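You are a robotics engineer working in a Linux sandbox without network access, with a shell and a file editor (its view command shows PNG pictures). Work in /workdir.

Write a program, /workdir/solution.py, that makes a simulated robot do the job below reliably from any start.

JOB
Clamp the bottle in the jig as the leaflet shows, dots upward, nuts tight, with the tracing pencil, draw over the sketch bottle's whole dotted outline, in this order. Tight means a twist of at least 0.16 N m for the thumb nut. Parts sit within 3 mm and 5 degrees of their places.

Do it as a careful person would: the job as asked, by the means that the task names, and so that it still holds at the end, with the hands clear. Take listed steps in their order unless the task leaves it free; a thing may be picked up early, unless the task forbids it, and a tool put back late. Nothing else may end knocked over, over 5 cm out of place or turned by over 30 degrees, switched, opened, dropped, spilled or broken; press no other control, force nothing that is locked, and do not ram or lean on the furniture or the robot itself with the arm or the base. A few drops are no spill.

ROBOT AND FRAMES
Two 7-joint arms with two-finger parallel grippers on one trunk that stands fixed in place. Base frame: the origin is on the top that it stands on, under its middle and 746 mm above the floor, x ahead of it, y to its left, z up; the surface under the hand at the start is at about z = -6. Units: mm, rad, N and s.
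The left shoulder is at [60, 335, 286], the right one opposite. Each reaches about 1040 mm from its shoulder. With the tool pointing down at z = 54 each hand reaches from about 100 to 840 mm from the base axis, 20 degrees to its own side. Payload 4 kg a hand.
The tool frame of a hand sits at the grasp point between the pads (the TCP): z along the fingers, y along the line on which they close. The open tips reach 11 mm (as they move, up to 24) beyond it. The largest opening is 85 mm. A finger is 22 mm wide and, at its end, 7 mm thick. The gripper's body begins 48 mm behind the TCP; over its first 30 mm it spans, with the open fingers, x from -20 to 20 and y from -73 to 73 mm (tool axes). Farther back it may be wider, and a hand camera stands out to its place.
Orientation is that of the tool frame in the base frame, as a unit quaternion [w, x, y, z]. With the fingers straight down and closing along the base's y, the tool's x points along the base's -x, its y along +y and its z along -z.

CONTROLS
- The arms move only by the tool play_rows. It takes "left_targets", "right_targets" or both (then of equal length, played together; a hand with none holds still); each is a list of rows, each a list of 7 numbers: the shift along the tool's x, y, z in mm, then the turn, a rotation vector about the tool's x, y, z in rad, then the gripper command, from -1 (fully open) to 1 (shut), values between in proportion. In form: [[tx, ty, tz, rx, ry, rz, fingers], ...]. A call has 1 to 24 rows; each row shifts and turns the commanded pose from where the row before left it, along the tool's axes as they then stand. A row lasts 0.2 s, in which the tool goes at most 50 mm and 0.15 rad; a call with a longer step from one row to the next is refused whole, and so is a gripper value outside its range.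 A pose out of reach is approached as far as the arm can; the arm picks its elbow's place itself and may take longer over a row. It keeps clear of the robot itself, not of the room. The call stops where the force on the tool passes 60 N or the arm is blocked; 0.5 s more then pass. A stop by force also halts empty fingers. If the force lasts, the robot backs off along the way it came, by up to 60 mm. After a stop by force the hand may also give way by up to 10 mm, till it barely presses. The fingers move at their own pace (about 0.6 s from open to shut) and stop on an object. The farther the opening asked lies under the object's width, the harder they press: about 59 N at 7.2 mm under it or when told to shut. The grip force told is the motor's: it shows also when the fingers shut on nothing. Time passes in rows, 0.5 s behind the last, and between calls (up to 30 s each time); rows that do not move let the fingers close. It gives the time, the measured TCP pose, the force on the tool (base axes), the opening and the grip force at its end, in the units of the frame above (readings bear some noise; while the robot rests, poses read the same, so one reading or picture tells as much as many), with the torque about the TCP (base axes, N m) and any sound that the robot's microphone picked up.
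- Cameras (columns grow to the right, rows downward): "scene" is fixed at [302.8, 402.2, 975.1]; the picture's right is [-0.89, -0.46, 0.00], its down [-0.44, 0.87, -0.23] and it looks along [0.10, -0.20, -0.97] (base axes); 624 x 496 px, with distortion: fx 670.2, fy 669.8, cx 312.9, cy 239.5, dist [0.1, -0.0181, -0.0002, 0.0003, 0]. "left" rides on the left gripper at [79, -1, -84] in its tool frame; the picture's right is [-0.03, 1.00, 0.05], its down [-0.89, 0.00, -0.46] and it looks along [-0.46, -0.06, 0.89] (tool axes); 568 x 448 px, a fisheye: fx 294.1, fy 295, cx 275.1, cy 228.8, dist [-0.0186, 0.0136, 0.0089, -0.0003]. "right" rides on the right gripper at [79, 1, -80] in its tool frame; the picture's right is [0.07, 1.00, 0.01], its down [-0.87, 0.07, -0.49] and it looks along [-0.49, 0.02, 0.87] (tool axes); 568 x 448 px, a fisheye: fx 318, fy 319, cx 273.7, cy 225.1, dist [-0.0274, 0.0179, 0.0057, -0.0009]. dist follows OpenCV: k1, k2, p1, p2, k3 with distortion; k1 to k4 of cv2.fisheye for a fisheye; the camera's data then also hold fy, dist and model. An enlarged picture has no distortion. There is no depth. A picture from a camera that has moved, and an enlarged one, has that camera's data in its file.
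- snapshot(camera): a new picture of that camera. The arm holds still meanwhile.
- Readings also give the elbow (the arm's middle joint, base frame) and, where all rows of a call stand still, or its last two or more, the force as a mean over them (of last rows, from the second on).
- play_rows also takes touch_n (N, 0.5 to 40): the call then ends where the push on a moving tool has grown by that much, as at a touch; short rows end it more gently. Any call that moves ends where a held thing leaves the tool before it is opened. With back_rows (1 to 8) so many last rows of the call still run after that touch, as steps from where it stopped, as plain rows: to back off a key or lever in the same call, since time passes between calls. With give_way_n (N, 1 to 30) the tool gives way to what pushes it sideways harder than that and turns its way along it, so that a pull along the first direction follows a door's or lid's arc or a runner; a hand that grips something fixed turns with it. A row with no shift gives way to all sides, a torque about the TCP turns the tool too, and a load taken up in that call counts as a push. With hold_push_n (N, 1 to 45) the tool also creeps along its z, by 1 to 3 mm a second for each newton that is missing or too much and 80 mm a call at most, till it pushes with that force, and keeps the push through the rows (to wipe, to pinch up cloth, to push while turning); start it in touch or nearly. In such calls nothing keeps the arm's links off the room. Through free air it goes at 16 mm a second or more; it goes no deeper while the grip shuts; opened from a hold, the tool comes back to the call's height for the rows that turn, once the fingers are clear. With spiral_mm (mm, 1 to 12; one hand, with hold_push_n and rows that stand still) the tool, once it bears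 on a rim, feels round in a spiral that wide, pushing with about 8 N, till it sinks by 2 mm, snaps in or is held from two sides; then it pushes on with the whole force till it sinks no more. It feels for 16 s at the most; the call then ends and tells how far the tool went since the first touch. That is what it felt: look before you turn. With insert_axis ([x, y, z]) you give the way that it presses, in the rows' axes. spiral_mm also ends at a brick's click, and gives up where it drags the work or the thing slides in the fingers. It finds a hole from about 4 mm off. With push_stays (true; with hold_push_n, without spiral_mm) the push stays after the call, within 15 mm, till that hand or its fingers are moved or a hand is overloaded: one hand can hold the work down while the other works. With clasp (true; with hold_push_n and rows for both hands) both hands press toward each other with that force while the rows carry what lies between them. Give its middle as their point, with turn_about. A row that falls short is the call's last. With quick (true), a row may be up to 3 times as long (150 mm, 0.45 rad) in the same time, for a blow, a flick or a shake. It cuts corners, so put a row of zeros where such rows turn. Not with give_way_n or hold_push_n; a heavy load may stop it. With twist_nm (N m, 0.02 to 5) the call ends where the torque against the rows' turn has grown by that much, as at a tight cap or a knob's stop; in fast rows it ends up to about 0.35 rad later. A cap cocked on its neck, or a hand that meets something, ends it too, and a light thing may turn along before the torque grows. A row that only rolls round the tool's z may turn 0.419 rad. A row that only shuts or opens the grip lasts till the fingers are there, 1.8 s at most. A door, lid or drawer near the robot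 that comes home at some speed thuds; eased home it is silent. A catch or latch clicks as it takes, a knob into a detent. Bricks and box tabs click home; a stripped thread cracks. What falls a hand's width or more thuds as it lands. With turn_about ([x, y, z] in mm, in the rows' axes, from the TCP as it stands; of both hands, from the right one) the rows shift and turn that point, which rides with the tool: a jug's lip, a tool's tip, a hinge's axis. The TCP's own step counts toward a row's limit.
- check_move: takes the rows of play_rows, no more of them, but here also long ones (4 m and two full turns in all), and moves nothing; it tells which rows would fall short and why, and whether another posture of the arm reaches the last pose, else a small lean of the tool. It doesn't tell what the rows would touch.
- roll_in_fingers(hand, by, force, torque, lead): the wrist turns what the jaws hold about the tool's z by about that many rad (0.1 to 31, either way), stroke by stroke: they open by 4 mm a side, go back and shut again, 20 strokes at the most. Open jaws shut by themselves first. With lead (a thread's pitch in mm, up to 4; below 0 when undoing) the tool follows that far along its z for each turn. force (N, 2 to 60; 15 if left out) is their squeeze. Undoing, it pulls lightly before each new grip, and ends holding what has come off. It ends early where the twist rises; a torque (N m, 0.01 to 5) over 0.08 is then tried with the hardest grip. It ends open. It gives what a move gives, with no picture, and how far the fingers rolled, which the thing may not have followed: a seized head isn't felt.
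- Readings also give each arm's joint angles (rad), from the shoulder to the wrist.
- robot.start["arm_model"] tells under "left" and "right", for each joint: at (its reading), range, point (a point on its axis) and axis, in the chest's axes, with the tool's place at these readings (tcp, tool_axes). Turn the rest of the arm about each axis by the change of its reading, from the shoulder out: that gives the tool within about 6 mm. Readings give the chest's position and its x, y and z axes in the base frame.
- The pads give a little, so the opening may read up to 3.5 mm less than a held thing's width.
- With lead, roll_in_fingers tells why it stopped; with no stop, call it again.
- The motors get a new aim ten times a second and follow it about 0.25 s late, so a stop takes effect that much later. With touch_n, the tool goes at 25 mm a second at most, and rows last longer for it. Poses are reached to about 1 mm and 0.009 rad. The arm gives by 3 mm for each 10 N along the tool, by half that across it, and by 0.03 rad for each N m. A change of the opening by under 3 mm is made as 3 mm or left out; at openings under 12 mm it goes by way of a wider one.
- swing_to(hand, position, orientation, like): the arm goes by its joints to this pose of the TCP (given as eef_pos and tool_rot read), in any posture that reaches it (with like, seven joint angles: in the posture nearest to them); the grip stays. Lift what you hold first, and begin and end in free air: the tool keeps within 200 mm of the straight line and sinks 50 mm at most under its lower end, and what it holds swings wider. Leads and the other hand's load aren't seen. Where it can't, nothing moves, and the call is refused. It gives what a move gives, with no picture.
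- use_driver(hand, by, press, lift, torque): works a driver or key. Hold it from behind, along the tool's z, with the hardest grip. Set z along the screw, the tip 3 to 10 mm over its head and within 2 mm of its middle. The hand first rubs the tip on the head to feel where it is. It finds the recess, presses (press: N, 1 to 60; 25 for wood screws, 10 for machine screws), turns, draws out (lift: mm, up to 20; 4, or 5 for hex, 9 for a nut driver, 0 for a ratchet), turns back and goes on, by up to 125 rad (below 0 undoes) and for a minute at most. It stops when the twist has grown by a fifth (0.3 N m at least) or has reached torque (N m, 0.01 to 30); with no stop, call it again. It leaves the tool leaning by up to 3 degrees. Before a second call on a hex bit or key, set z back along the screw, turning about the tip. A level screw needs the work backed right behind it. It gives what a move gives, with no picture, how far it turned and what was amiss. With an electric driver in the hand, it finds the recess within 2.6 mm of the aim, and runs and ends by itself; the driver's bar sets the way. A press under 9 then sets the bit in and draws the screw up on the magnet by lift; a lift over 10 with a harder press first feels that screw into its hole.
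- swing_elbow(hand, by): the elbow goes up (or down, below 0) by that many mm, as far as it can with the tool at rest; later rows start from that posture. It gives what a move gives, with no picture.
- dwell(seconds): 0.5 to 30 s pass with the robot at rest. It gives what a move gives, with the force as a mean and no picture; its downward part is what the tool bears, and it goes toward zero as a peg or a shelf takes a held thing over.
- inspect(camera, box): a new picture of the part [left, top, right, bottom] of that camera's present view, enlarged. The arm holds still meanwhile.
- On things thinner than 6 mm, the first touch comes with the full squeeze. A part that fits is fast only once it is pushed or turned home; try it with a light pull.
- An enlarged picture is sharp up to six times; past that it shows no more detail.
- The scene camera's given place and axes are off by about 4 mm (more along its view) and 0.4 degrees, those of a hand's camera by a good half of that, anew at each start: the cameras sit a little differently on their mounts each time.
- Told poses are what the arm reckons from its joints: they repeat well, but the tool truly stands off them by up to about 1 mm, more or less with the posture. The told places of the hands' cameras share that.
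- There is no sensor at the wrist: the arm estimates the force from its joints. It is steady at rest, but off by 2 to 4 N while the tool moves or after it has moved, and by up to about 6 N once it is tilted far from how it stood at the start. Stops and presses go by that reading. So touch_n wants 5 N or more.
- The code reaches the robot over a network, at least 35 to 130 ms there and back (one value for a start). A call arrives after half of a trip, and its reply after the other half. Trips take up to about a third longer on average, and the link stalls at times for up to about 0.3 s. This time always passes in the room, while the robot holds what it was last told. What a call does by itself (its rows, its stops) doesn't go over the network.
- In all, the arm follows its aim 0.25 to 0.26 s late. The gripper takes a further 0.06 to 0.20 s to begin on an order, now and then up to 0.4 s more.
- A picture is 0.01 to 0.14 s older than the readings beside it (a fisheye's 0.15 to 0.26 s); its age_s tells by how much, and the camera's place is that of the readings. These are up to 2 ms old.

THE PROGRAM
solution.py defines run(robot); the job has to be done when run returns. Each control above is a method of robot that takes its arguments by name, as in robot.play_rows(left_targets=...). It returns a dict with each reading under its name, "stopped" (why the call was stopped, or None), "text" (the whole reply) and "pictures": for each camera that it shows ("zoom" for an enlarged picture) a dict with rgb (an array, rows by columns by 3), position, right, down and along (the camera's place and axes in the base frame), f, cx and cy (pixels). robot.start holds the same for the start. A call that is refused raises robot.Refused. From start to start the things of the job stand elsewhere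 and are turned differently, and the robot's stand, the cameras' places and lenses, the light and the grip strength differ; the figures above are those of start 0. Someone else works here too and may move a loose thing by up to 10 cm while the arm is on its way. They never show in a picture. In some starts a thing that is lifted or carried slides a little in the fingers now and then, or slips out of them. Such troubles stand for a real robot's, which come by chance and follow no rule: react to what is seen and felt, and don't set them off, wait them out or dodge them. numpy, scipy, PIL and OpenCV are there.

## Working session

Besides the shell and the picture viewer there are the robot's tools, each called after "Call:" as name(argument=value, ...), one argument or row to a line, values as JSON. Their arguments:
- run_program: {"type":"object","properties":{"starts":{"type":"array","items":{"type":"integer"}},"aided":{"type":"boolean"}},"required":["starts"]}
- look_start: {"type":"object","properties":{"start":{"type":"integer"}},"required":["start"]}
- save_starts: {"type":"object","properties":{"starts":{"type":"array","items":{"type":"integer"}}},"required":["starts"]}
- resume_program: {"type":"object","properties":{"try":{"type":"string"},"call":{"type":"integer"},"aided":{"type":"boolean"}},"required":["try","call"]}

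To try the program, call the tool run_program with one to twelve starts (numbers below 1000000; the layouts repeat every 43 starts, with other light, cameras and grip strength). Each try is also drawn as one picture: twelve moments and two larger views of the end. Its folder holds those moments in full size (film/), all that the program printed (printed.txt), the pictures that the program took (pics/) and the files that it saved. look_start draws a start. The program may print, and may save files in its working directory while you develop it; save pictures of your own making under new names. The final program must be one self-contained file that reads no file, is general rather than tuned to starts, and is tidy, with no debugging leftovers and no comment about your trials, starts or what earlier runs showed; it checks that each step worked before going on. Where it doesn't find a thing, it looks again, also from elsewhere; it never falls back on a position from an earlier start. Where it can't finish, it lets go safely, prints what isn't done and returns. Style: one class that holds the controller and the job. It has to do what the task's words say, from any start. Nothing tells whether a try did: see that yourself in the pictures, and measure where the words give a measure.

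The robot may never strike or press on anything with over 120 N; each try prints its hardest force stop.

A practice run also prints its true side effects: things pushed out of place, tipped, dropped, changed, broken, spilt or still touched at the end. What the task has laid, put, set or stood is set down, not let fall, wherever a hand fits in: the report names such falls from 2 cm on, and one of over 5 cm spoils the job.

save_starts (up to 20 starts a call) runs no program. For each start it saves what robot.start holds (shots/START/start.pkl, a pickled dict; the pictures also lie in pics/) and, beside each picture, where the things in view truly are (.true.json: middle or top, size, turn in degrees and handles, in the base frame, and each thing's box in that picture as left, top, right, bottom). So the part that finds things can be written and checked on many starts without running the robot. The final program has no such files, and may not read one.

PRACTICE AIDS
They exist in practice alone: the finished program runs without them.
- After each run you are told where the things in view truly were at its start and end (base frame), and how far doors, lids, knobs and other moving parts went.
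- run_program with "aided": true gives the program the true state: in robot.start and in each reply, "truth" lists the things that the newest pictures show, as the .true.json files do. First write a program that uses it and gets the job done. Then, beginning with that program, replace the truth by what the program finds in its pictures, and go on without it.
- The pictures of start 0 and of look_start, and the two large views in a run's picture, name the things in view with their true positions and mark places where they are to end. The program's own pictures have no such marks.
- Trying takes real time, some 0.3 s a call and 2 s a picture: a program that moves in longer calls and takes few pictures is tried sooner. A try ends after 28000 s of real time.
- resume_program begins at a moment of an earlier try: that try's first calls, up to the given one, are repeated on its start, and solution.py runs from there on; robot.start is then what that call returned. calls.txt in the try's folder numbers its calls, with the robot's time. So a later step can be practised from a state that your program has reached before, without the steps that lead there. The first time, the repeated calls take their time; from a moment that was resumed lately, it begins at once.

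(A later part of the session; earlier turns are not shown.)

```bash
cd /workdir; cat src/e_arm.py src/h_search.py src/k_steps.py src/z_run.py; cat dev/t_grain.py
```

```text
# ---------------------------------------------------------------- the arms' reach and clearance

def arm_description(start, hand):
    """Lengths, limits and senses of an arm, from the model that the robot gives."""
    model = start["arm_model"][hand]
    chest = shift(*start["chest position"])
    chest[:3, :3] = np.transpose(start["chest axes"])
    points = carried(chest, model["point"])
    tool = shift(*start[hand + "_eef_pos"])
    tool[:3, :3] = Rotation.from_quat(np.roll(start[hand + "_tool_rot"], -1)).as_matrix()
    arm = dict(shoulder=np.append(points[0, :2], points[1, 2]), upper=norm(points[3] - points[1]),
               fore=norm(points[5] - points[3]), hand=norm(tool[:3, 3] - points[5]),
               limits=np.array(model["range"])[:, 1], roll_zero=0.0,
               roll_sense=np.sign(chest[:3, :3] @ model["axis"][6] @ tool[:3, 2]),
               mount=inverse(tool) @ told_camera_pose(start["pictures"][hand]))
    hinge = tool[:3, :3].T @ np.cross(points[5] - points[3], tool[:3, 2])
    arm["roll_zero"] = model["at"][6] + arm["roll_sense"] * np.arctan2(hinge[1], hinge[0])
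    return arm


def posture(arm, tool):
    """How the arm stands, elbow up, at a tool pose: its elbow, wrist, last two joints and reach to spare in mm."""
    wrist = tool[:3, 3] - arm["hand"] * tool[:3, 2]
    line = wrist - arm["shoulder"]
    upper, fore, span = arm["upper"], arm["fore"], norm(line)
    folded = np.sqrt(upper ** 2 + fore ** 2 + 2 * upper * fore * np.cos(arm["limits"][3]))
    foot = np.clip((upper ** 2 - fore ** 2 + span ** 2) / (2 * span), -upper, upper)
    upward = unit(Z - line * line[2] / span ** 2)
    elbow = arm["shoulder"] + foot * line / span + np.sqrt(upper ** 2 - foot ** 2) * upward
    forearm = unit(wrist - elbow)
    hinge = tool[:3, :3].T @ np.cross(forearm, tool[:3, 2])
    if hinge @ tool[:3, :3].T @ np.cross(upward, line) < 0:
        hinge = -hinge
    bend = np.arccos(np.clip(forearm @ tool[:3, 2], -1, 1))
    return dict(shoulder=arm["shoulder"], elbow=elbow, wrist=wrist, bend=bend,
                roll=wrapped(arm["roll_zero"] - arm["roll_sense"] * np.arctan2(hinge[1], hinge[0])),
                spare=min(span - folded, upper + fore - span, 300 * (arm["limits"][5] - bend)))


def beads(a, b, radius, spacing=25.0):
    """Spheres (x, y, z, radius) in a row from a to b."""
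    centres = np.linspace(a, b, int(norm(np.subtract(b, a)) / spacing) + 2)
    return np.column_stack([centres, np.full(len(centres), radius)])


def trunk_spheres(arms):
    """The robot's own stand: its foot, bracket and mast, and the shoulders on their columns."""
    foot = [beads(p, p + 60 * Z, 15) for p in circle(0 * Z, 42, 16)[:, :3]]
    columns = [beads(arm["shoulder"] * [1, 1, 0], arm["shoulder"], 52) for arm in arms]
    return np.vstack([*foot, *columns, *[(*arm["shoulder"], 78) for arm in arms],
                      beads((30, 0, 100), (-100, 0, 100), 25), beads((30, 0, 125), (-210, 0, 800), 22)])


HAND_SPHERES = np.vstack([beads((0, -42, -55), (0, 42, -55), 34, 35), beads((0, -10, -8), (0, 10, -8), 21, 35),
                          beads((45, 0, -155), (72, 0, -102), 46, 35), (-38, 0, -105, 34)])


def arm_spheres(arm, tool, elbow):
    """Spheres that hold an arm and its hand."""
    joints = np.array([arm["shoulder"], elbow, *carried(tool, [(0, 0, -arm["hand"]), (0, 0, -90)])])
    links = joints[:-1] + np.arange(0, 1, 0.1)[:, None, None] * np.diff(joints, axis=0)
    return np.block([[links.reshape(-1, 3), np.tile([[60], [56], [54]], (10, 1))],
                     [carried(tool, HAND_SPHERES[:, :3]), HAND_SPHERES[:, 3:]]])


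def finger_spheres(tool, opening):
    """Spheres that hold what a hand's camera sees of its own hand."""
    spheres = np.vstack([beads((0, side * (opening / 2 + 5), tip_reach(opening) - 10), (0, side * (opening / 2 + 14), -45), 14, 8)
                         for side in (-1, 1)] + [beads((0, -58, -64), (0, 58, -64), 24, 10)])
    return np.column_stack([carried(tool, spheres[:, :3]), spheres[:, 3]])


def swept(arm, tools):
    """Spheres that hold the arm at all of the tool poses."""
    return np.vstack([arm_spheres(arm, tool, posture(arm, tool)["elbow"]) for tool in tools])


def spheres_gap(some, others):
    return (cdist(some[:, :3], others[:, :3]) - some[:, 3:] - others[:, 3]).min()


def solid_clearance(solids, pose, spheres):
    """The least distance in mm between convex solids and spheres."""
    if not len(spheres):
        return np.inf
    faces = np.vstack(solids)
    outside = carried(inverse(pose), spheres[:, :3]) @ faces[:, :3].T + faces[:, 3]
    firsts = np.cumsum([0] + [len(solid) for solid in solids[:-1]])
    return (np.maximum.reduceat(outside, firsts, axis=1).min(1) - spheres[:, 3]).min()


def clearance(arm, tool, opening, spheres):
    """The least distance in mm from the hand and the forearm to the spheres, up to 80."""
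    stand = posture(arm, tool)
    centres, radii = spheres[:, :3], spheres[:, 3]

    def from_link(a, b):
        share = ((centres - a) @ (b - a) / norm(b - a) ** 2).clip(0, 1)
        return norm(centres - a - np.outer(share, b - a)) - radii

    near = spheres[from_link(stand["wrist"], tool[:3, 3]) < 180]
    links = [from_link(stand["elbow"], end).min() for end in (stand["wrist"], 0.6 * arm["shoulder"] + 0.4 * stand["elbow"])]
    return min(80.0, min(links) - 48, solid_clearance(hand_solids(round(opening)), tool, near))


def spin_and_lean(tool):
    """A tool's turn split into its yaw and the rotation vector that leans it from straight down."""
    axis = np.cross(-Z, tool[:3, 2])
    lean = unit(axis) * np.arctan2(norm(axis), -tool[2, 2])
    return yaw_of(turn(-lean) @ tool), lean


def sweep(arm, start, goal):
    """Poses, a row apart, that swing the wrist round the shoulder and keep the last joint in range."""
    def coordinates(tool):
        x, y, z = posture(arm, tool)["wrist"] - arm["shoulder"]
        spin, lean = spin_and_lean(tool)
        return np.array([np.arctan2(y, x), np.hypot(x, y), z, spin, *lean])

    def pose_at(c):
        wrist = arm["shoulder"] + [c[1] * np.cos(c[0]), c[1] * np.sin(c[0]), c[2]]
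        return shift(*wrist) @ turn(c[4:]) @ pointing_down(0, 0, -arm["hand"], c[3])

    first = coordinates(start)
    change = coordinates(goal) - first
    needed = change[0] - arm["roll_sense"] * (posture(arm, goal)["roll"] - posture(arm, start)["roll"])
    change[3] = needed + wrapped(change[3] - needed)
    coarse = [pose_at(first + change * t) for t in np.linspace(0, 1, 9)]
    count = int(8 * (np.array([gap(a, b) for a, b in zip(coarse, coarse[1:])]) / [42, 0.135]).max()) + 1
    return [pose_at(first + change * t) for t in np.arange(1, count + 1) / count]


def within_reach(arm, tool, spare=15.0):
    """The tool pose, drawn in toward the shoulder if it lies too far out."""
    line = posture(arm, tool)["wrist"] - arm["shoulder"]
    radius = np.sqrt(max((arm["upper"] + arm["fore"] - spare) ** 2 - line[2] ** 2, 0))
    return shift(*unit(line[:2]) * min(0, radius - norm(line[:2]))) @ tool


def at_radius(arm, tool, radius):
    """The tool pose with its wrist at that distance from the shoulder's axis."""
    line = (posture(arm, tool)["wrist"] - arm["shoulder"])[:2]
    return shift(*unit(line) * (radius - norm(line))) @ tool


def at_height(pose, z):
    return shift(z=z - pose[2, 3]) @ pose


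def drawn_back(tool):
    return shift(z=20) @ tool @ shift(z=-70)


def near_hold(tool, width):
    """The tool pose from which a hand feels its way into a hold."""
    return tool @ shift(z=-40) if width else shift(z=12) @ tool


def straight(start, goal, step, turn_step=0.14):
    """Poses, one row apart, on the straight way from start to goal."""
    distance, angle = gap(start, goal)
    count = int(max(distance / step, angle / turn_step)) + 1
    change = inverse(start) @ goal
    return [start @ shift(*(change[:3, 3] * t)) @ turn(rotation_vector(change) * t) for t in np.arange(1, count + 1) / count]


def sunk(way, lowest):
    """A way at half its pace, with the poses between its ends sunk as far as lowest and a gentle slope allow."""
    way = [way[0], *[pose for a, b in zip(way, way[1:]) for pose in straight(a, b, 25)]]
    along = np.cumsum([0] + [norm((b - a)[:2, 3]) + 100 * gap(a, b)[1] for a, b in zip(way, way[1:])])
    heights = np.array([way[0][2, 3], *map(lowest, way[1:-1]), way[-1][2, 3]])
    heights = (heights - 1.5 * (np.abs(along - along[:, None]) - 1).clip(0)).max(1)
    way = [at_height(pose, min(height, pose[2, 3])) for pose, height in zip(way, heights)]
    return [pose for a, b in zip(way, way[1:]) if not np.allclose(a, b) for pose in straight(a, b, 30)] or way[-1:]


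def plain_ways(arm, start, goal, low):
    """Ways up to a height of low or more, round the shoulder and down to a goal, the shortest first."""
    def raised(pose, height):
        return within_reach(arm, at_height(pose, max(height, pose[2, 3])))

    def upright(pose):
        return shift(*posture(arm, pose)["wrist"]) @ pointing_down(0, 0, -arm["hand"], spin_and_lean(pose)[0])

    def through(stops):
        across = [pose for a, b in zip(stops, stops[1:]) for pose in sweep(arm, a, b)]
        return straight(start, stops[0], 45) + across + straight(stops[-1], goal, 40)

    for height in (low, low + 70, low + 165):
        yield through([raised(start, height), raised(goal, height)])
    for radius, height in ((480, low), (330, low + 70), (260, low + 165), TUCKED):
        first, last = raised(start, low + 70), raised(goal, low + 70)
        yield through([first, *[at_radius(arm, raised(upright(pose), height), radius) for pose in (first, last)], last])


def winding_way(arm, start, goal, low, is_free, effort):
    """A way of free poses, found by growing random trees from both ends till they meet; or None."""
    def toward(pose, target):
        way, floor = sweep(arm, pose, target), min(start[2, 3], goal[2, 3], low) - 5
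        free = list(itertools.takewhile(lambda tool: tool[2, 3] > floor and is_free(tool), way))
        return free, len(free) == len(way)

    def grow(tree, target):
        branch = min(tree, key=lambda way: np.square((way[-1] - target) * [100, 100, 250, 1]).sum())
        free, reached = toward(branch[-1], target)
        tree += [branch + free[:count] for count in range(len(free), 0, -3)]
        return branch + free, reached

    chance, trees = np.random.default_rng(0), ([[start]], [[goal]])
    for count in range(effort):
        own, opposite = trees[::(-1) ** count]
        azimuth, spin, radius, height = chance.uniform((-2.4, -2.6, 170, low), (2.4, 2.6, 650, low + 280))
        target = shift(*arm["shoulder"][:2]) @ turn(azimuth * Z) @ pointing_down(radius, 0, height, spin)
        if count % 3:
            pose = own[chance.integers(len(own))][-1]
            target = nudged(pose, shift(*pose[:3, 3]), chance.normal((0, 0, 40, 0, 0, 0), (60, 60, 50, 0.15, 0.15, 0.4)))
        branch, _ = grow(own, target)
        rest, met = grow(opposite, branch[-1])
        if met:
            way = (branch + rest[-2::-1])[::(-1) ** count]
            for _ in range(25):
                first, last = np.sort(chance.choice(len(way), 2, replace=False))
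                free, reached = toward(way[first], way[last])
                if reached and len(free) < last - first:
                    way[first + 1:last + 1] = free
            return way[1:]
    return None

    # ------------------------------------------------------------ finding things

    def find_leaflet(self):
        """Finds the leaflet, which also tells where the walls are. Till then the hands only draw in and turn."""
        views = []
        for least in (0.55, 0.5, 0.4):
            views += [self.snapshot(camera) for camera in ("scene", *HANDS)]
            score, pose = spot_leaflet(views, self.table)
            self.note("leaflet", score, pose[:3, 3], np.degrees(yaw_of(pose)))
            if score > least:
                self.poses[LEAFLET] = pose @ shift(y=-6)
                return
            for hand in HANDS:
                drawn_in = at_radius(self.arms[hand], at_height(self.aims[hand], 370), 300)
                self.move(hand, at_height(self.aims[hand], 370), touch_n=15)
                self.move(hand, drawn_in @ turn(-0.4 * self.arms[hand]["roll_sense"] * self.joints(hand)[6] * Z), touch_n=15)
            self.rest()
        raise Trouble("the leaflet isn't found")

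    def is_vacant(self, name, pose):
        """Whether a thing can be at a pose: in nothing else, and off the table only if it has fallen onto something."""
        points = carried(pose, core(name))
        depths = {part: depth_in(SHAPES[part], carried(inverse(place), points)).max() for part, place in self.poses.items()
                  if part not in (name, LEAFLET, HOLDERS.get(name), *self.riders(name))}
        aloft = carried(pose, SHAPES[name]["skin"])[:, 2].min() > self.table + 17
        borne = name in self.lost and any(depth > -25 for part, depth in depths.items() if part not in NUTS)
        return (max(depths.values(), default=0) < 1 and (borne or not aloft)
                and in_work_area((inverse(self.poses[LEAFLET]) @ pose)[:3, 3]))

    def recognise(self, hand, name, poses, count):
        """Of the first vacant poses, the one that enlarged views bear out best, with its support beyond chance."""
        shape, others, views, best = SHAPES[name], self.bodies(name), [], (None, 0.0)
        for pose in itertools.islice(filter(partial(self.is_vacant, name), poses), count):
            skin = carried(pose, shape["skin"])
            view = next((view for view in views if in_picture(view, project(view, skin)).all()), None)
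            if view is None and len(views) < 4:
                view = self.enlarge(hand, skin, 20)
                views += [view] if view else []
            if view:
                pose, support = fit_near(name, pose, view, others, 5)
                edges = len(edge_profiles(shape, pose, [view], pose, 1, others)[0])
                self.note("  try", name, round(support, 2), edges, pose[:3, 3], pose[2, :3], view["file"])
                best = max(best, (pose, support - 2 / np.sqrt(edges + 1)), key=lambda fit: fit[1])
        return best

    def identify(self, view, name, middle, misses):
        """Looks for a thing round a middle in a hand's view, the more openly the more looks have missed it."""
        view, poses, best = dict(view, screens=self.bodies(name)), [], (None, 0.0)
        upsets, slack = 2 if name in self.lost else int(misses > 7), 0.04 * max(0, misses - 3)
        for upset in range(upsets + 1):
            poses = poses[:2] + list(itertools.islice(spot(name, upset, view, middle, (260, 180, 90)[upset], slack), 60))
            if upset >= min(upsets, 1):
                best = max(best, self.recognise(view["camera"], name, poses, (3, 12, 40)[upset]), key=lambda fit: fit[1])
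            if best[1] > 0.6:
                break
        self.note("identify", name, round(best[1], 2))
        if best[1] > 0.49:
            self.move_record(name, best[0])
            self.lost.pop(name, None)
        return best[1] > 0.49

    def search(self, *names):
        """Looks for things from one place after another, each time where they are likeliest to be."""
        area = grid(np.arange(-640, 660, 40), np.arange(-640, 160, 40), [0])
        area = area[in_work_area(area)]
        chance = 0.05 + (np.abs(area[:, :2] - [15, -270]) < [450, 240]).all(1)
        area, missing = carried(at_height(self.poses[LEAFLET], self.table), area), list(names)
        last, spoilt = self.lost.get(names[0], self.poses.get(names[0])), list(self.spoilt)
        if last is not None:
            chance += 3000 * np.exp(-norm(area[:, :2] - last[:2, 3]) / 45)
        for look in range(16):
            if look == 6:
                chance += self.hints(missing[0], area) * chance.sum()
            middle = area[(np.exp(-(cdist(area, area) / 190) ** 2) @ chance).argmax()]
            chance *= 1 - 0.5 * (norm(area - middle) < 130)
            try:
                view = self.snapshot(self.look_down_on(middle, 380, 90))
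            except Trouble:
                continue
            finally:
                self.spoilt.append((self.busy, self.last_goal))
            self.note("look", self.busy, middle, view["file"])
            self.calibrate(self.busy)
            missing = [name for name in missing if not self.identify(view, name, middle, look)]
            if not missing:
                self.spoilt = spoilt
                return
            clear = np.mean([in_sight(view, area[None] + offset)[0][0] for offset in grid((-40, 40), (-40, 40), [0])], 0)
            chance *= 1 - 0.92 * clear ** 2 * (np.abs(area - middle).max(1) < 230)
        raise Trouble(f"the {missing[0]} isn't found")

    def hints(self, name, area):
        """Which points of the area lie by something that the scene camera might take for a thing."""
        view = self.snapshot("scene")
        poses = [pose for upset in (0, 1) for pose in
                 itertools.islice(filter(partial(self.is_vacant, name), spot(name, upset, view, area.mean(0), 600)), 2)]
        return sum(norm(area - pose[:3, 3]) < 60 for pose in poses)

    def survey(self):
        """Finds the leaflet, the kit and the table's height."""
        for hand in HANDS:
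            self.calibrate(hand)
            self.unwind(hand)
        if LEAFLET not in self.poses:
            self.find_leaflet()
        missing = [name for name in KIT if name not in self.poses]
        if missing:
            self.search(*missing)
        self.measure_jig()
        for name in KIT:
            usual = self.table + stances(name, 0)[0][0][2, 3]
            if abs(self.poses[name][2, 3] - usual) < 8:
                self.move_record(name, at_height(self.poses[name], usual))

    # ------------------------------------------------------------ the whole job

    def recover(self):
        """After trouble, notes what has left the fingers and gets both hands up into free air."""
        self.rest(1.5)
        for hand in HANDS:
            with suppress(Trouble):
                self.check_hold(hand)
            self.aims[hand] = self.tool(hand)
            low = self.table + 150 - self.aims[hand][2, 3]
            if low > 0:
                self.rise(hand, low, 8)
            self.unwind(hand)

    def attempt(self, step, tries=8):
        """Carries a step out, trying other ways after trouble; gives the last trouble if none worked."""
        self.spoilt.clear()
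        for _ in range(tries):
            try:
                step()
                return None
            except (Trouble, self.robot.Refused) as trouble:
                reason = str(trouble)
                self.note("TROUBLE", reason)
            if self.busy:
                self.spoilt.append((self.busy, self.last_goal))
            self.recover()
        return reason

    def steps(self):
        yield "finding the kit", self.survey
        for name in (BELLY_CHOCK, NECK_CHOCK, BOTTLE, BAR, *NUTS):
            yield f"fitting the {name}", partial(self.mount, name)
            if name == BOTTLE:
                yield "turning the dots upward", self.align_bottle
        for name in NUTS:
            yield f"tightening the {name}", partial(self.screw, name)
        yield "tracing the outline", self.draw
        yield "putting the pencil back", self.put_pencil_back
        yield "checking the bottle", partial(self.align_bottle, 2.5, 0.07)

    def put_away(self):
        """Sets down whatever the hands hold."""
        for hand, (name, _) in list(self.held.items()):
            if name == PENCIL and len(self.spoilt) < 2:
                self.put_pencil_back()
                continue
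            pose = resting(name, rotation_vector(self.tool(hand) @ self.held[hand][1]))
            places = [flat_pose(*spot, self.table, yaw) @ pose for spot in self.free_spots(name) for yaw in np.arange(8) * np.pi / 4]
            plan = self.plan(name, None, [], places)
            if "hand" in plan:
                self.set_down(hand, plan["place"])

    def stand_clear(self):
        for hand in HANDS:
            if self.tool(hand)[2, 3] < self.table + 220:
                self.travel(hand, within_reach(self.arms[hand], at_height(self.aims[hand], self.table + 240)))

    def run(self):
        steps = list(self.steps())
        for index, (_, step) in enumerate(steps):
            reason = self.attempt(step)
            if reason:
                self.attempt(self.put_away)
                print(f"Stopped, as {reason}. Not done: " + ", ".join(title for title, _ in steps[index:]) + ".")
                break
        else:
            print("The bottle is clamped, its outline is traced and the pencil is back in its block.")
        self.attempt(self.stand_clear, 2)


def run(robot):
    SketchingJob(robot).run()
from offplan import *
def grain_turn(views, frame):
    def streaks(angle):
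        plane = carried(frame @ turn(angle * Z), grid(np.arange(-500, 500, 8), np.arange(-560, -60, 2), [0])).reshape(125, -1, 3)
        total = 0.0
        for view in views:
            seen, pixels = in_sight(view, plane)
            slopes = np.diff(sample(tones(view, 1.0)[..., 1], pixels)).clip(-0.01, 0.01) * seen[:, 1:] * seen[:, :-1]
            total += np.square(ndimage.uniform_filter1d(slopes, 25, axis=0)).sum()
        return total
    A=np.linspace(-0.4, 0.4, 41);S=np.array([streaks(a) for a in A]);return A[S.argmax()],S.max()/np.median(S)
def start_views(j):
    class R:
        start=j.robot.start
        def snapshot(s,camera):return s.start
    j.robot=R();return [j.snapshot(c) for c in('scene',*HANDS)]
if __name__=='__main__':
  for i in range(43):
    j=job(i)
    if LEAFLET not in j.poses:continue
    V=start_views(j);F=j.poses[LEAFLET]@shift(y=95);t=time.time();a,c=grain_turn(V,F);t=time.time()-t;W=F@turn(a*Z)
    print(i,'%5.1f %.1f'%(np.degrees(a),c),[round(np.degrees(grain_turn([v],F)[0])) for v in V],*carried(inverse(W),[[60,335,0],[60,-335,0]])[:,:2].round().astype(int),*[u['name'][-3:]+str(carried(inverse(W),u['centre'])[:2].round().astype(int)) for u in lay.truth(i) if u['name'] in('acrylic tub','sketching brush holder')])
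  print(t)
```

```bash
cd /workdir; cat src/f_robot.py src/h_look.py
```

```text
class Trouble(Exception):
    """A step didn't work."""


class SketchingJob:
    """The controller of both arms, and the job that it does with them."""

    def __init__(self, robot):
        self.robot = robot
        self.reading = robot.start
        self.arms = {hand: arm_description(robot.start, hand) for hand in HANDS}
        self.mounts = {hand: self.arms[hand]["mount"] for hand in HANDS}
        self.grips = dict.fromkeys(HANDS, -1.0)
        self.aims = {hand: self.tool(hand) for hand in HANDS}
        self.trunk = trunk_spheres(self.arms.values())
        self.table = -6.0
        self.poses = {}
        self.held = {}
        self.fitted = []
        self.lost = {}
        self.calibration = dict.fromkeys(HANDS, 0.0)
        self.busy = self.last_goal = None
        self.spoilt = []
        self.blocked = {hand: [] for hand in HANDS}
        self.free_turn = dict.fromkeys(NUTS, 2 * np.pi * (THREAD_TOP - NUT_IN_JIG - 0.7) / LEAD)
        self.marks = np.zeros((0, 2))

    # ------------------------------------------------------------ readings and moves

    def tool(self, hand):
        pose = shift(*self.reading[hand + "_eef_pos"])
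        pose[:3, :3] = Rotation.from_quat(np.roll(self.reading[hand + "_tool_rot"], -1)).as_matrix()
        return pose

    def opening(self, hand):
        return self.reading[hand + "_opening"]

    def force(self, hand):
        return np.array(self.reading[hand + "_wrist_force"])

    def rest(self, seconds=0.5):
        self.reading = self.robot.dwell(seconds=seconds)

    def rows(self, hand, poses):
        """Rows that lead from the hand's aim through the poses, in the tenths of a mm that the robot takes, and their end."""
        rows, end = [], self.aims[hand]
        for pose in poses:
            step = inverse(end) @ pose
            rows.append([*step[:3, 3].round(1).tolist(), *rotation_vector(step).round(4).tolist(), self.grips[hand]])
            end = end @ shift(*rows[-1][:3]) @ turn(rows[-1][3:6])
        return rows, end

    def play(self, hand, rows, **options):
        self.reading = self.robot.play_rows(**{hand + "_targets": rows}, **options)
        return self.reading["stopped"]

    def follow(self, hand, poses, pressing=False, **options):
        """Plays poses that lie one row apart; gives the reason for a stop, or None.

        Rows count from the arm's last aim, which isn't told. It is reckoned here, and drawn toward the measured
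        pose unless the tool is pressing on something.
        """
        for first in range(0, len(poses), 24):
            rows, end = self.rows(hand, poses[first:first + 24])
            stopped = self.play(hand, rows, **options)
            distance, angle = gap(self.tool(hand), end)
            if stopped or distance > 12 or angle > 0.08:
                self.aims[hand] = self.tool(hand)
                return stopped or "the arm fell short"
            lag = inverse(end) @ self.tool(hand)
            drawn = shift(*0.35 * lag[:3, 3]) @ turn(unit(rotation_vector(lag)) * max(angle - 0.012, 0))
            self.aims[hand] = end if pressing else end @ drawn
        return None

    def move(self, hand, goal, step=30.0, turn_step=0.14, **options):
        return self.follow(hand, straight(self.aims[hand], goal, step, turn_step), **options)

    def holder(self, name):
        return next((hand for hand in self.held if self.held[hand][0] == name), None)

    def joints(self, hand):
        return self.reading[hand + "_joint angles"]

    def set_fingers(self, hand, opening):
        self.grips[hand] = float(np.clip(1 - 2 * opening / 85, -1, 1))
        self.play(hand, [[0.0] * 6 + [self.grips[hand]]])

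    # ------------------------------------------------------------ pictures

    def view(self, camera, picture):
        """A picture with its camera's pose and the parts of the hand that screen it."""
        view = dict(picture, camera=camera, pose=told_camera_pose(picture), screens=[])
        if camera in HANDS:
            view["tool"] = view["pose"] @ inverse(self.arms[camera]["mount"])
            view["pose"] = view["tool"] @ self.mounts[camera]
            view["screens"] = [(hand_solids(round(self.opening(camera)))[:7], view["tool"])]
        return view

    def lens(self, camera):
        """The camera's whole field as it stands now, without a new picture."""
        view = self.view(camera, self.robot.start["pictures"][camera])
        if camera in HANDS:
            view["pose"] = self.tool(camera) @ self.mounts[camera]
        return view

    def snapshot(self, camera):
        """A new view of the camera's whole field, with the part of it that the robot leaves clear."""
        view = self.view(camera, self.robot.snapshot(camera=camera)["pictures"][camera])
        arms = [finger_spheres(self.tool(hand), self.opening(hand)) if hand == camera else self.other_arm(other(hand))
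                for hand in HANDS]
        return dict(view, clear=clear_pixels(view, np.vstack([self.trunk, *arms])), tones={})

    def enlarge(self, camera, points, margin=8.0):
        """An enlarged view of the points with margin mm around them, or None if they are out of sight."""
        lens, points = self.lens(camera), np.atleast_2d(points)
        pixels = project(lens, points)
        pad = max(margin * lens["f"] / norm(points - lens["pose"][:3, 3]).mean(), 10)
        low = np.maximum(pixels.min(0) - pad, 0)
        high = np.minimum(pixels.max(0) + pad, lens["rgb"].shape[1::-1])
        if (high - low).min() < 16:
            return None
        return self.view(camera, self.robot.inspect(camera=camera, box=[int(b) for b in (*low, *high)])["pictures"]["zoom"])

    def calibrate(self, hand):
        """Finds how the hand's camera really sits, from where it sees the open pads, unless that is well known."""
        if self.calibration[hand] > 0.85 or self.opening(hand) < 84:
            return
        pads = pads_shape()
        halves = [pads["skin"][side * pads["skin"][:, 1] > 0] for side in (-1, 1)]
        views = [dict(self.enlarge(hand, carried(self.tool(hand), half), 11), screens=[]) for half in halves]
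        tool = views[0]["tool"]
        frame = tool @ shift(10, 0, -8) @ turn(np.pi / 2 * Y)
        fits = []
        for along in (-12, -6, 0, 6, 12):
            seen = search_pose(pads, tool @ shift(z=along), views, frame, [4, 8, 9, 0, 0, 0])
            seen = search_pose(pads, seen, views, frame, [2, 2, 2, 0, 0, 0])
            fits.append(refine_pose(pads, seen, views, frame, [5, 5, 5, 0.005, 0.001, 0.005], reaches=(1.2, 0.8, 0.6)))
        seen, support = max(fits, key=lambda fit: fit[1])
        self.note("calibrate", hand, support)
        if support > self.calibration[hand]:
            self.calibration[hand], self.mounts[hand] = support, inverse(seen) @ tool @ self.mounts[hand]

    # ------------------------------------------------------------ close looks

    def bodies(self, without):
        """The solids and poses of the things that may screen another one."""
        poses = dict(self.poses, **{name: self.tool(hand) @ pose for hand, (name, pose) in self.held.items()})
        return [(SHAPES[name]["solids"], pose) for name, pose in poses.items() if name not in (without, REST)]

    def riders(self, name):
        """The things that move along with one."""
        held_by = HOLDERS.get(name)
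        together = held_by in self.poses and name in self.poses and gap(self.poses[held_by], self.poses[name])[0] < 20
        return self.fitted if name == JIG else [held_by] if together else []

    def move_record(self, name, pose):
        """Notes a thing's new pose, and that of what has moved along."""
        change = pose @ inverse(self.poses.get(name, pose))
        for part in self.riders(name):
            if name == JIG or abs(pose[2, 3] - self.poses[name][2, 3]) < 8:
                self.poses[part] = change @ self.poses[part]
        if name in HOLDERS:
            self.poses.setdefault(HOLDERS[name], pose @ shift(z=-PENCIL_IN_BLOCK * (name == PENCIL)))
        if name == JIG:
            self.table = pose[2, 3]
        self.poses[name] = pose

    def sight(self, hand, name, details=(), tilt=0.0):
        """Fits a thing close to where it is thought to be; tells whether it is there."""
        shape, others = SHAPES[name], self.bodies(name)
        view = self.enlarge(hand, carried(self.poses[name], shape["skin"]), 14)
        pose, support = fit_near(name, self.poses[name], view, others, 11, tilt) if view else (self.poses[name], 0)
        self.note("sight", name, round(support, 2), (inverse(self.poses[name]) @ pose)[:3, 3], np.degrees(rotation_vector(inverse(self.poses[name]) @ pose)))
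        if support < 0.45:
            return False
        closer = self.enlarge(hand, carried(pose, details)) if len(details) else None
        if closer:
            pose, _ = refine_pose(shape, pose, [closer], pose @ shift(*np.mean(details, 0)), [0.5, 0.5, 0, 0, 0, 0.002],
                                  others, reaches=(1.0, 0.8))
        self.move_record(name, pose)
        return True

    def watch(self, hand, name, details=()):
        """Looks at a thing till it is seen at rest; tells whether it is still about where it was thought to be."""
        first, last = self.poses[name], None
        for _ in range(6):
            self.rest(0.7)
            if not self.sight(hand, name, details if last is not None else ()):
                self.spoilt.append((hand, self.aims[hand]))
                self.search(name)
                if gap(first, self.poses[name])[0] > 14:
                    self.spoilt.clear()
                return False
            if last is not None and gap(last, self.poses[name])[0] < 1.0:
                break
            last = self.poses[name]
        return gap(first, self.poses[name])[0] < 14

    def look_down_on(self, point, distance=215.0, aside=15.0):
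        """Brings a hand's camera over a point, which then lies by aside mm toward the fingers; gives that hand."""
        kit, options = self.kit_spheres(), []
        for hand, yaw, lean, share in itertools.product(HANDS, np.arange(12) * np.pi / 6, (0, 0.3), (1, 0.85)):
            tool = pointing_down(0, 0, 0, yaw) @ turn(lean * Y)
            wanted = shift(*(point + share * distance * Z - carried(tool, self.mounts[hand][:3, 3] - aside * X))) @ tool
            tool = within_reach(self.arms[hand], wanted)
            margin = self.margin(hand, tool, self.opening(hand), kit)
            cost = 4 * (hand != self.busy) + 2 * gap(tool, self.aims[hand])[1] + 10 * lean - 30 * share + 0.3 * gap(tool, wanted)[0]
            options.append((margin - 200 * (margin < 0) - cost - self.doubt(hand, tool), hand, tool))
        _, hand, tool = max(options, key=lambda option: option[:2])
        self.travel(hand, tool)
        self.rest()
        return hand

    def measure_jig(self):
        """Measures the jig from above; gives the hand that looks at it."""
        for _ in range(3):
            hand = self.look_down_on(carried(self.poses[JIG], (-10, 0, BOTTLE_IN_JIG)), 250, 45)
            if self.watch(hand, JIG):
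                return hand
        raise Trouble("the jig base isn't at rest")

    def nut_height(self, hand, name):
        """How far above the clamp bar a nut sits on its stud, or None if it isn't seen there."""
        shape, others = SHAPES[name], self.bodies(name)
        pose = self.poses[JIG] @ shift(STUD_X, HOLE_OFFSET * NUT_SIDES[name], NUT_IN_JIG + 4)
        view = self.enlarge(hand, carried(pose, shape["skin"]), 14)
        if view:
            pose = search_pose(shape, pose, [view], pose, [0, 0, 9, 0, 0, 0], others)
            pose, support = refine_pose(shape, pose, [view], pose, [0.05, 0.05, 3, 0, 0, 0], others)
            self.note("nut", support, (inverse(self.poses[JIG]) @ pose)[:3, 3])
            if support > 0.4:
                self.poses[name] = pose
                return (pose - self.poses[JIG])[2, 3] - NUT_IN_JIG
        return None

    def check_hold(self, hand):
        if hand in self.held and self.opening(hand) < SHAPES[self.held[hand][0]]["width"] * 0.35:
            name, in_hand = self.held.pop(hand)
            self.lost[name] = self.tool(hand) @ in_hand
            raise Trouble(f"the {name} slipped out of the fingers")

    def fit_in_hand(self, hand, least=0.45):
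        """Finds how the held thing sits in the fingers."""
        self.check_hold(hand)
        name, expected = self.held[hand]
        shape = SHAPES[name]
        view = self.enlarge(hand, carried(self.tool(hand) @ expected, shape["skin"]), 10)
        tool, fits = view["tool"], []
        small = name in (*NUTS, PENCIL)
        for spans in ([1.5, 0, 0 if small else 1.5, 0, 0.02, 0], [10, 0, 10, 0, 0.2, 0]):
            pose = search_pose(shape, tool @ expected, [view], tool, spans)
            fits.append(refine_pose(shape, pose, [view], tool, [2, 1, 0.05 if small else 2, 0.01, 0.03, 0.01]))
        pose, support = fits[fits[1][1] > fits[0][1] + 0.08]
        self.note("in hand", name, [round(f[1], 2) for f in fits], (inverse(tool) @ pose)[:3, 3] - expected[:3, 3], np.degrees(rotation_vector(inverse(tool) @ pose @ inverse(expected))))
        if support < least:
            raise Trouble(f"the {name} doesn't sit in the fingers as it should")
        if support > 0.45:
            self.held[hand] = name, inverse(tool) @ pose
```

```bash
cd /workdir; cat src/i_job.py
```

```text
    # ------------------------------------------------------------ taking and setting down

    def settle(self, hand, goal, within=0.3):
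        """Moves to a goal close by. The joints stick in very small moves, so it backs off before each correction."""
        for _ in range(5):
            self.move(hand, goal, 12)
            self.rest()
            if norm((goal - self.tool(hand))[:3, 3] * [1, 1, 0.4]) < within:
                return
            self.move(hand, shift(1.2, 1.2, 2) @ goal)
        self.move(hand, goal)

    def wriggle(self, hand, width, force=8.0):
        """Presses the held thing down in a small spiral till it slips on."""
        self.play(hand, [[0.0] * 6 + [self.grips[hand]]] * 2, hold_push_n=force, spiral_mm=width,
                  insert_axis=[float(v) for v in -self.tool(hand)[2, :3]])
        self.aims[hand] = self.tool(hand)

    def feel(self, hand, goal, force=10.0):
        """Moves slowly toward a goal till something is touched; gives how far above the goal the tool ends."""
        self.move(hand, goal, 4, touch_n=force)
        return self.tool(hand)[2, 3] - goal[2, 3]

    def rise(self, hand, height, step=15.0):
        self.move(hand, within_reach(self.arms[hand], shift(z=height) @ self.aims[hand], 4), step)

    def grasp(self, name, plan):
        """Shuts the fingers on a thing as planned, unless it turns out to have moved; tells which."""
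        hand, grip, width = plan["hand"], plan["grip"], plan["width"]
        self.set_fingers(hand, width + plan["gape"])
        self.travel(hand, within_reach(self.arms[hand], drawn_back(self.poses[name] @ grip)))
        if not self.watch(hand, name):
            return False
        goal = self.poses[name] @ grip
        for pose in (goal @ shift(z=-45), goal):
            if self.move(hand, pose, 4, touch_n=10) and gap(self.tool(hand), pose)[0] > 3.5:
                self.move(hand, self.tool(hand) @ shift(z=-50), 10)
                raise Trouble(f"something is in the way of the {name}")
        self.settle(hand, goal, 0.35 if name in NUTS else 0.8)
        self.set_fingers(hand, 0)
        self.rest()
        if abs(self.opening(hand) - width) > 3:
            self.set_fingers(hand, width + plan["gape"])
            self.rise(hand, 60)
            raise Trouble(f"the fingers missed the {name}")
        return True

    def take(self, name, plan):
        hand = plan["hand"]
        if self.grasp(name, plan):
            self.held[hand] = name, inverse(self.tool(hand)) @ self.poses.pop(name)
            self.rise(hand, 45 if name in HOLDERS else 25, 6)
            self.check_hold(hand)

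    def fetch(self, name, planner):
        """Gets a thing into a hand in a grip that the planner can use, by way of other places if need be; gives the plan."""
        for _ in range(14):
            if name in self.lost:
                self.search(name)
            hand, plan = self.holder(name), planner()
            if hand and "hand" in plan:
                return plan
            if "hand" not in plan:
                plan = self.plan_relay(name)
                self.note("relay", name, plan["merit"], plan.get("place", np.eye(4))[:3, 2:].T.ravel())
            self.note("plan", name, plan["merit"], plan.get("hand"), plan.get("gape"))
            if "hand" not in plan:
                self.shift_jig(planner)
            elif not hand:
                self.take(name, plan)
            elif name == PENCIL:
                self.put_pencil_back()
            else:
                self.set_down(hand, plan["place"])
        raise Trouble(f"the {name} couldn't be picked up")

    def set_down(self, hand, place):
        self.travel(hand, shift(z=25) @ place @ inverse(self.held[hand][1]))
        self.fit_in_hand(hand, 0)
        self.feel(hand, shift(z=-12) @ place @ inverse(self.held[hand][1]), 6)
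        self.let_go(hand)

    def shift_jig(self, planner):
        """Slides the jig by its end stop a little way out of a tight spot, if possible to where the planner finds a way."""
        def ease(pose):
            ends = carried(pose, grid((STUD_X, STOP_X), (-HOLE_OFFSET, HOLE_OFFSET), [0]))[:, :2]
            spans = cdist(ends, [(0, 0), *[arm["shoulder"][:2] for arm in self.arms.values()]])
            return min(spans.min(), 1000 - spans[:, 1:].min(1).max(), 1200 - spans.max())

        start, around = self.poses[JIG], self.kit_spheres(without=[JIG, *self.fitted])
        places = [start @ flat_pose(*spot, yaw) for spot in circle(0 * Z, 42, 12)[:, :3] for yaw in (0, -0.2, 0.2, -0.4, 0.4)]
        places = [place for place in sorted(places, key=ease, reverse=True) if solid_clearance(SHAPES[JIG]["solids"], place, around) > 8]
        plans = (self.plan(JIG, start, SHAPES[JIG]["grips"], [place], touched=self.fitted) for place in places)
        chosen = None
        for plan in itertools.islice((plan for plan in plans if "hand" in plan), 8):
            self.move_record(JIG, plan["place"])
            works = "hand" in planner()
            self.move_record(JIG, start)
            if works or chosen is None and ease(plan["place"]) > ease(start) + 15 and ease(start) < 250:
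                chosen = plan
            if works:
                break
        if chosen is None:
            raise Trouble("there is no room for the hands")
        self.note("shift", JIG, ease(start), works)
        if self.grasp(JIG, chosen):
            hand = chosen["hand"]
            self.move(hand, chosen["place"] @ chosen["grip"], 3, 0.03, pressing=True)
            self.move_record(JIG, at_height(level(self.tool(hand) @ inverse(chosen["grip"])), self.table))
            self.set_fingers(hand, chosen["width"] + chosen["gape"])
            self.rise(hand, 70)
            self.measure_jig()

    def let_go(self, hand, clear=60.0):
        self.check_hold(hand)
        name, in_hand = self.held.pop(hand)
        self.poses[name] = self.tool(hand) @ in_hand
        self.set_fingers(hand, self.opening(hand) + 10)
        self.rise(hand, clear, 10)

    def holding_at(self, hand, seat):
        """The tool pose that brings the held thing to a pose in the jig's frame."""
        return self.poses[JIG] @ seat @ inverse(self.held[hand][1])

    def bring_over(self, hand, seat, height, details=()):
        """Measures the jig and the held thing, and brings that to the height above the table, over its seat."""
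        over, bottom = at_height(seat, height), SHAPES[self.held[hand][0]]["skin"][:, 2].min()
        for _ in range(3):
            tool = self.holding_at(hand, at_height(seat, max(height + 35, STUD_TOP + 15 - bottom)))
            rooms = partial(self.rooms, hand, kit=self.kit_spheres(), neighbour=self.other_arm(hand)[:1])
            lookouts = [within_reach(self.arms[hand], tool @ shift(y=y)) for y in (-40, 40, -20, 20, 0)]
            self.travel(hand, max(lookouts, key=lambda pose: min(12, *rooms(pose)) - self.doubt(hand, pose, 10)))
            if self.watch(hand, JIG, details):
                break
        else:
            raise Trouble("the jig base isn't at rest")
        self.fit_in_hand(hand)
        above = self.holding_at(hand, over)
        self.move(hand, within_reach(self.arms[hand], at_height(above, self.aims[hand][2, 3] - 10)), 20)
        self.feel(hand, shift(z=8) @ above)
        self.fit_in_hand(hand)
        self.settle(hand, self.holding_at(hand, over))

    # ------------------------------------------------------------ building the jig

    def mount(self, name):
        """Sets a chock, the bottle, the clamp bar or a nut in its place."""
        if name in self.fitted:
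            return
        if name in self.lost and self.is_seated(self.measure_jig(), name):
            return
        plan = self.fetch(name, partial(self.plan_seat, name))
        hand, seat = plan["hand"], inverse(self.poses[JIG]) @ plan["place"]
        entry = {BELLY_CHOCK: PEG_TOP, BOTTLE: BOTTLE_IN_JIG + 22}.get(name, STUD_TOP)
        sides = [NUT_SIDES[name]] if name in NUTS else [] if name == BOTTLE else [-1, 1]
        for _ in range(3):
            self.bring_over(hand, seat, entry + 4, [(seat[0, 3], side * HOLE_OFFSET, z) for side in sides for z in (entry - 16, entry)])
            if self.lower(hand, self.holding_at(hand, seat)):
                break
            self.move(hand, self.holding_at(hand, at_height(seat, entry + 15)), 4, touch_n=25)
        else:
            raise Trouble(f"the {name} doesn't go into its place")
        if name == BOTTLE:
            self.rise(hand, 1.5)
            self.move(hand, nudged(self.aims[hand], self.poses[JIG], [3, 0, 0, 0, 0, 0]), 1, pressing=True, touch_n=15)
        self.let_go(hand, 85)
        self.lost[name] = self.poses[name]
        if not (self.watch(hand, JIG) and self.is_seated(hand, name) or self.is_seated(self.measure_jig(), name)):
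            raise Trouble(f"the {name} doesn't sit in its place")

    def is_seated(self, hand, name):
        """Looks whether a part sits in its place in the jig, and notes it as fitted or as lost."""
        seat = self.poses[name] = self.seats(name)[0][0]
        if name in NUTS:
            height = self.nut_height(hand, name)
            seated = height is not None and height < THREAD_TOP - NUT_IN_JIG + 3.5
        else:
            seated = self.sight(hand, name, tilt=0.03) and np.less(gap(seat, self.poses[name]), (7 if name == BOTTLE else 2.7, 0.07)).all()
        if seated:
            self.fitted.append(name)
        del (self.lost if seated else self.poses)[name]
        return seated

    def lower(self, hand, goal):
        """Lowers the held thing onto its seat, easing it over edges that catch; tells whether it got there."""
        left, before = self.feel(hand, shift(z=-3) @ goal, 8) - 3, np.inf
        self.check_hold(hand)
        while 3.5 < left < before - 2:
            self.wriggle(hand, 1.5)
            self.check_hold(hand)
            left, before = (self.tool(hand) - goal)[2, 3], left
        self.note("left", left, self.force(hand))
        return left <= 3.5

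    def press_on(self, hand, goal):
        """Feels for the work with shut fingers, and presses straight down on it; tells whether it was there."""
        idle = self.force(hand)
        if self.feel(hand, shift(z=-6) @ goal, 8) >= 10:
            return False
        for _ in range(4):
            lack = HOLDING_PUSH * Z + idle - self.force(hand)
            self.move(hand, shift(*-lack.clip(-12, 12) * [0.1, 0.1, 0.35]) @ self.aims[hand], 3, pressing=True)
        return (self.force(hand) - idle)[2] > HOLDING_PUSH / 2

    def grip_bottle(self, hand, goal, width):
        if self.move(hand, goal, 4, touch_n=10):
            return False
        self.settle(hand, goal)
        self.set_fingers(hand, 0)
        self.move(hand, shift(z=-1.5) @ self.aims[hand], pressing=True)
        return abs(self.opening(hand) - width) < 5

    def go_to_work(self, plan, pose):
        """Takes the working hand to a pose in the jig's frame, with the other one on the side from which it can take its hold."""
        hand, helper, jig = plan["hand"], other(plan["hand"]), self.poses[JIG]
        goal, entries = within_reach(self.arms[hand], jig @ pose, 4), [drawn_back(jig @ hold) for _, hold, _ in plan["holds"]]
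        self.travel(hand, goal)
        self.open_for_hold(helper, plan["holds"][0][2])
        if not any(self.route(helper, entry, effort=60) for entry in entries[:12:3]):
            self.travel(helper, entries[0])
            self.travel(hand, goal, going_past=True)
        self.make_way(helper, swept(self.arms[hand], [jig @ pose for pose in plan["poses"]]), 70)
        if not self.watch(hand, JIG):
            raise Trouble("the jig has moved")

    def open_for_hold(self, hand, width):
        opening = width + 12 if width else 0
        if abs(self.opening(hand) - opening) > 2:
            self.set_fingers(hand, opening)

    @contextmanager
    def holding(self, hand, holds):
        """Holds the work meanwhile: the base is so light that it turns with a nut, and the bottle follows the pencil."""
        most_stops = len(self.blocked[hand]) + 2
        for effort, (_, hold, width) in [*itertools.product([60], holds), *itertools.product([400], holds[:6])]:
            if len(self.blocked[hand]) > most_stops:
                break
            self.open_for_hold(hand, width)
            start, goal = self.aims[hand], self.poses[JIG] @ hold
            way = self.route(hand, drawn_back(goal), effort=effort)
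            if not way or not self.drive(hand, way):
                continue
            try:
                self.move(hand, near_hold(goal, width), 10, touch_n=10)
                if self.grip_bottle(hand, goal, width) if width else self.press_on(hand, goal):
                    self.note("hold", self.force(hand), (self.tool(hand) - goal)[:3, 3], self.opening(hand))
                    yield
                    return
            finally:
                self.open_for_hold(hand, width)
                self.move(hand, near_hold(goal, width), 4)
                self.advance(hand, [*straight(self.aims[hand], way[-1], 15), *way[-2::-1], start])
        raise Trouble("the work can't be held still")

    def twist(self, hand):
        """The last joint's angle, and the torque about the upright that the arm reads there."""
        return self.joints(hand)[6], self.reading[hand + "_torque"][2]

    def on_nut(self, name, pose):
        """A pose of a stroke, at the height to which the nut has come down."""
        return self.poses[JIG] @ shift(z=1.7 + LEAD * max(self.free_turn[name], 0) / (2 * np.pi)) @ pose

    def reach_nut(self, hand, name, stroke):
        goal = self.on_nut(name, stroke[0])
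        self.set_fingers(hand, 36)
        if any(self.feel(hand, shift(z=height) @ goal) > 3 for height in (22, 0)):
            raise Trouble(f"something is in the way of the {name}")
        self.settle(hand, goal)

    def grip_nut(self, hand, name, first, opening):
        self.set_fingers(hand, 36)
        self.move(hand, first)
        self.straighten(hand, 130)
        self.set_fingers(hand, opening)
        if abs(self.opening(hand) - SHAPES[name]["width"]) > 2.5:
            raise Trouble(f"the {name} isn't between the fingers")

    def run_down(self, hand, name, stroke):
        """Turns a loose nut down most of its thread, or till it resists twice in a row."""
        stops = 0
        while self.free_turn[name] > gap(stroke[0], stroke[-1])[1] and stops < 2:
            first, last = self.on_nut(name, stroke[0]), shift(z=-0.8) @ self.on_nut(name, stroke[-1])
            self.grip_nut(hand, name, first, 19)
            stops = stops + 1 if self.move(hand, last, pressing=True, twist_nm=0.7) else 0
            self.free_turn[name] -= gap(first, self.tool(hand))[1]
        self.note("run down", self.free_turn[name], stops)
        self.set_fingers(hand, 36)

    def tighten(self, hand, name, stroke):
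        """Turns a nut in small steps till it resists well over TIGHT.

        The arm's torque reading depends on the wrist's angle, so a stroke with open fingers gives its zero.
        """
        first = self.on_nut(name, stroke[0])
        steps = straight(first, self.on_nut(name, stroke[-1]), 30, 0.101)
        idle, twists = [], []
        for pose in steps:
            self.move(hand, pose)
            idle.append(self.twist(hand))
        self.note("idle", np.array(idle).T)
        while len(twists) < 160:
            self.grip_nut(hand, name, first, 0)
            for pose in steps:
                self.move(hand, pose, pressing=True)
                angle, torque = self.twist(hand)
                twists.append(torque - np.interp(angle, *np.transpose(sorted(idle))))
                for count, share in ((4, 1.8), (12, 1.25)):
                    if len(twists) >= count and np.mean(twists[-count:]) > share * TIGHT:
                        self.note("twists", np.array(twists))
                        self.note("tight", np.mean(twists[-count:]))
                        return
        self.note("twists", np.array(twists))
        raise Trouble(f"the {name} doesn't come tight")

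    def screw(self, name):
        """Runs a nut down its stud and tightens it."""
        plan = self.plan_screwing(name)
        if "hand" not in plan:
            self.shift_jig(partial(self.plan_screwing, name))
            raise Trouble(f"there is no room to turn the {name}")
        hand, stroke = plan["hand"], plan["poses"]
        self.note("screw", hand, plan["merit"], len(stroke), plan["holds"][0][1][:3, 3])
        self.set_fingers(hand, 44)
        self.go_to_work(plan, shift(z=75) @ stroke[0])
        self.reach_nut(hand, name, stroke)
        self.move(hand, self.on_nut(name, stroke[len(stroke) // 2]))
        self.straighten(hand, 30)
        with self.holding(other(hand), plan["holds"]):
            try:
                self.run_down(hand, name, stroke)
                self.tighten(hand, name, stroke[2:7] if len(stroke) > 5 else stroke)
            finally:
                self.set_fingers(hand, 36)
                self.rise(hand, 20)
                self.move(hand, shift(z=20) @ self.on_nut(name, stroke[len(stroke) // 2]))
        self.rise(hand, 55)
        if self.free_turn[name] > 2 * np.pi and (self.nut_height(hand, name) or 0) > 4:
            raise Trouble(f"the {name} binds before it is down")
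```

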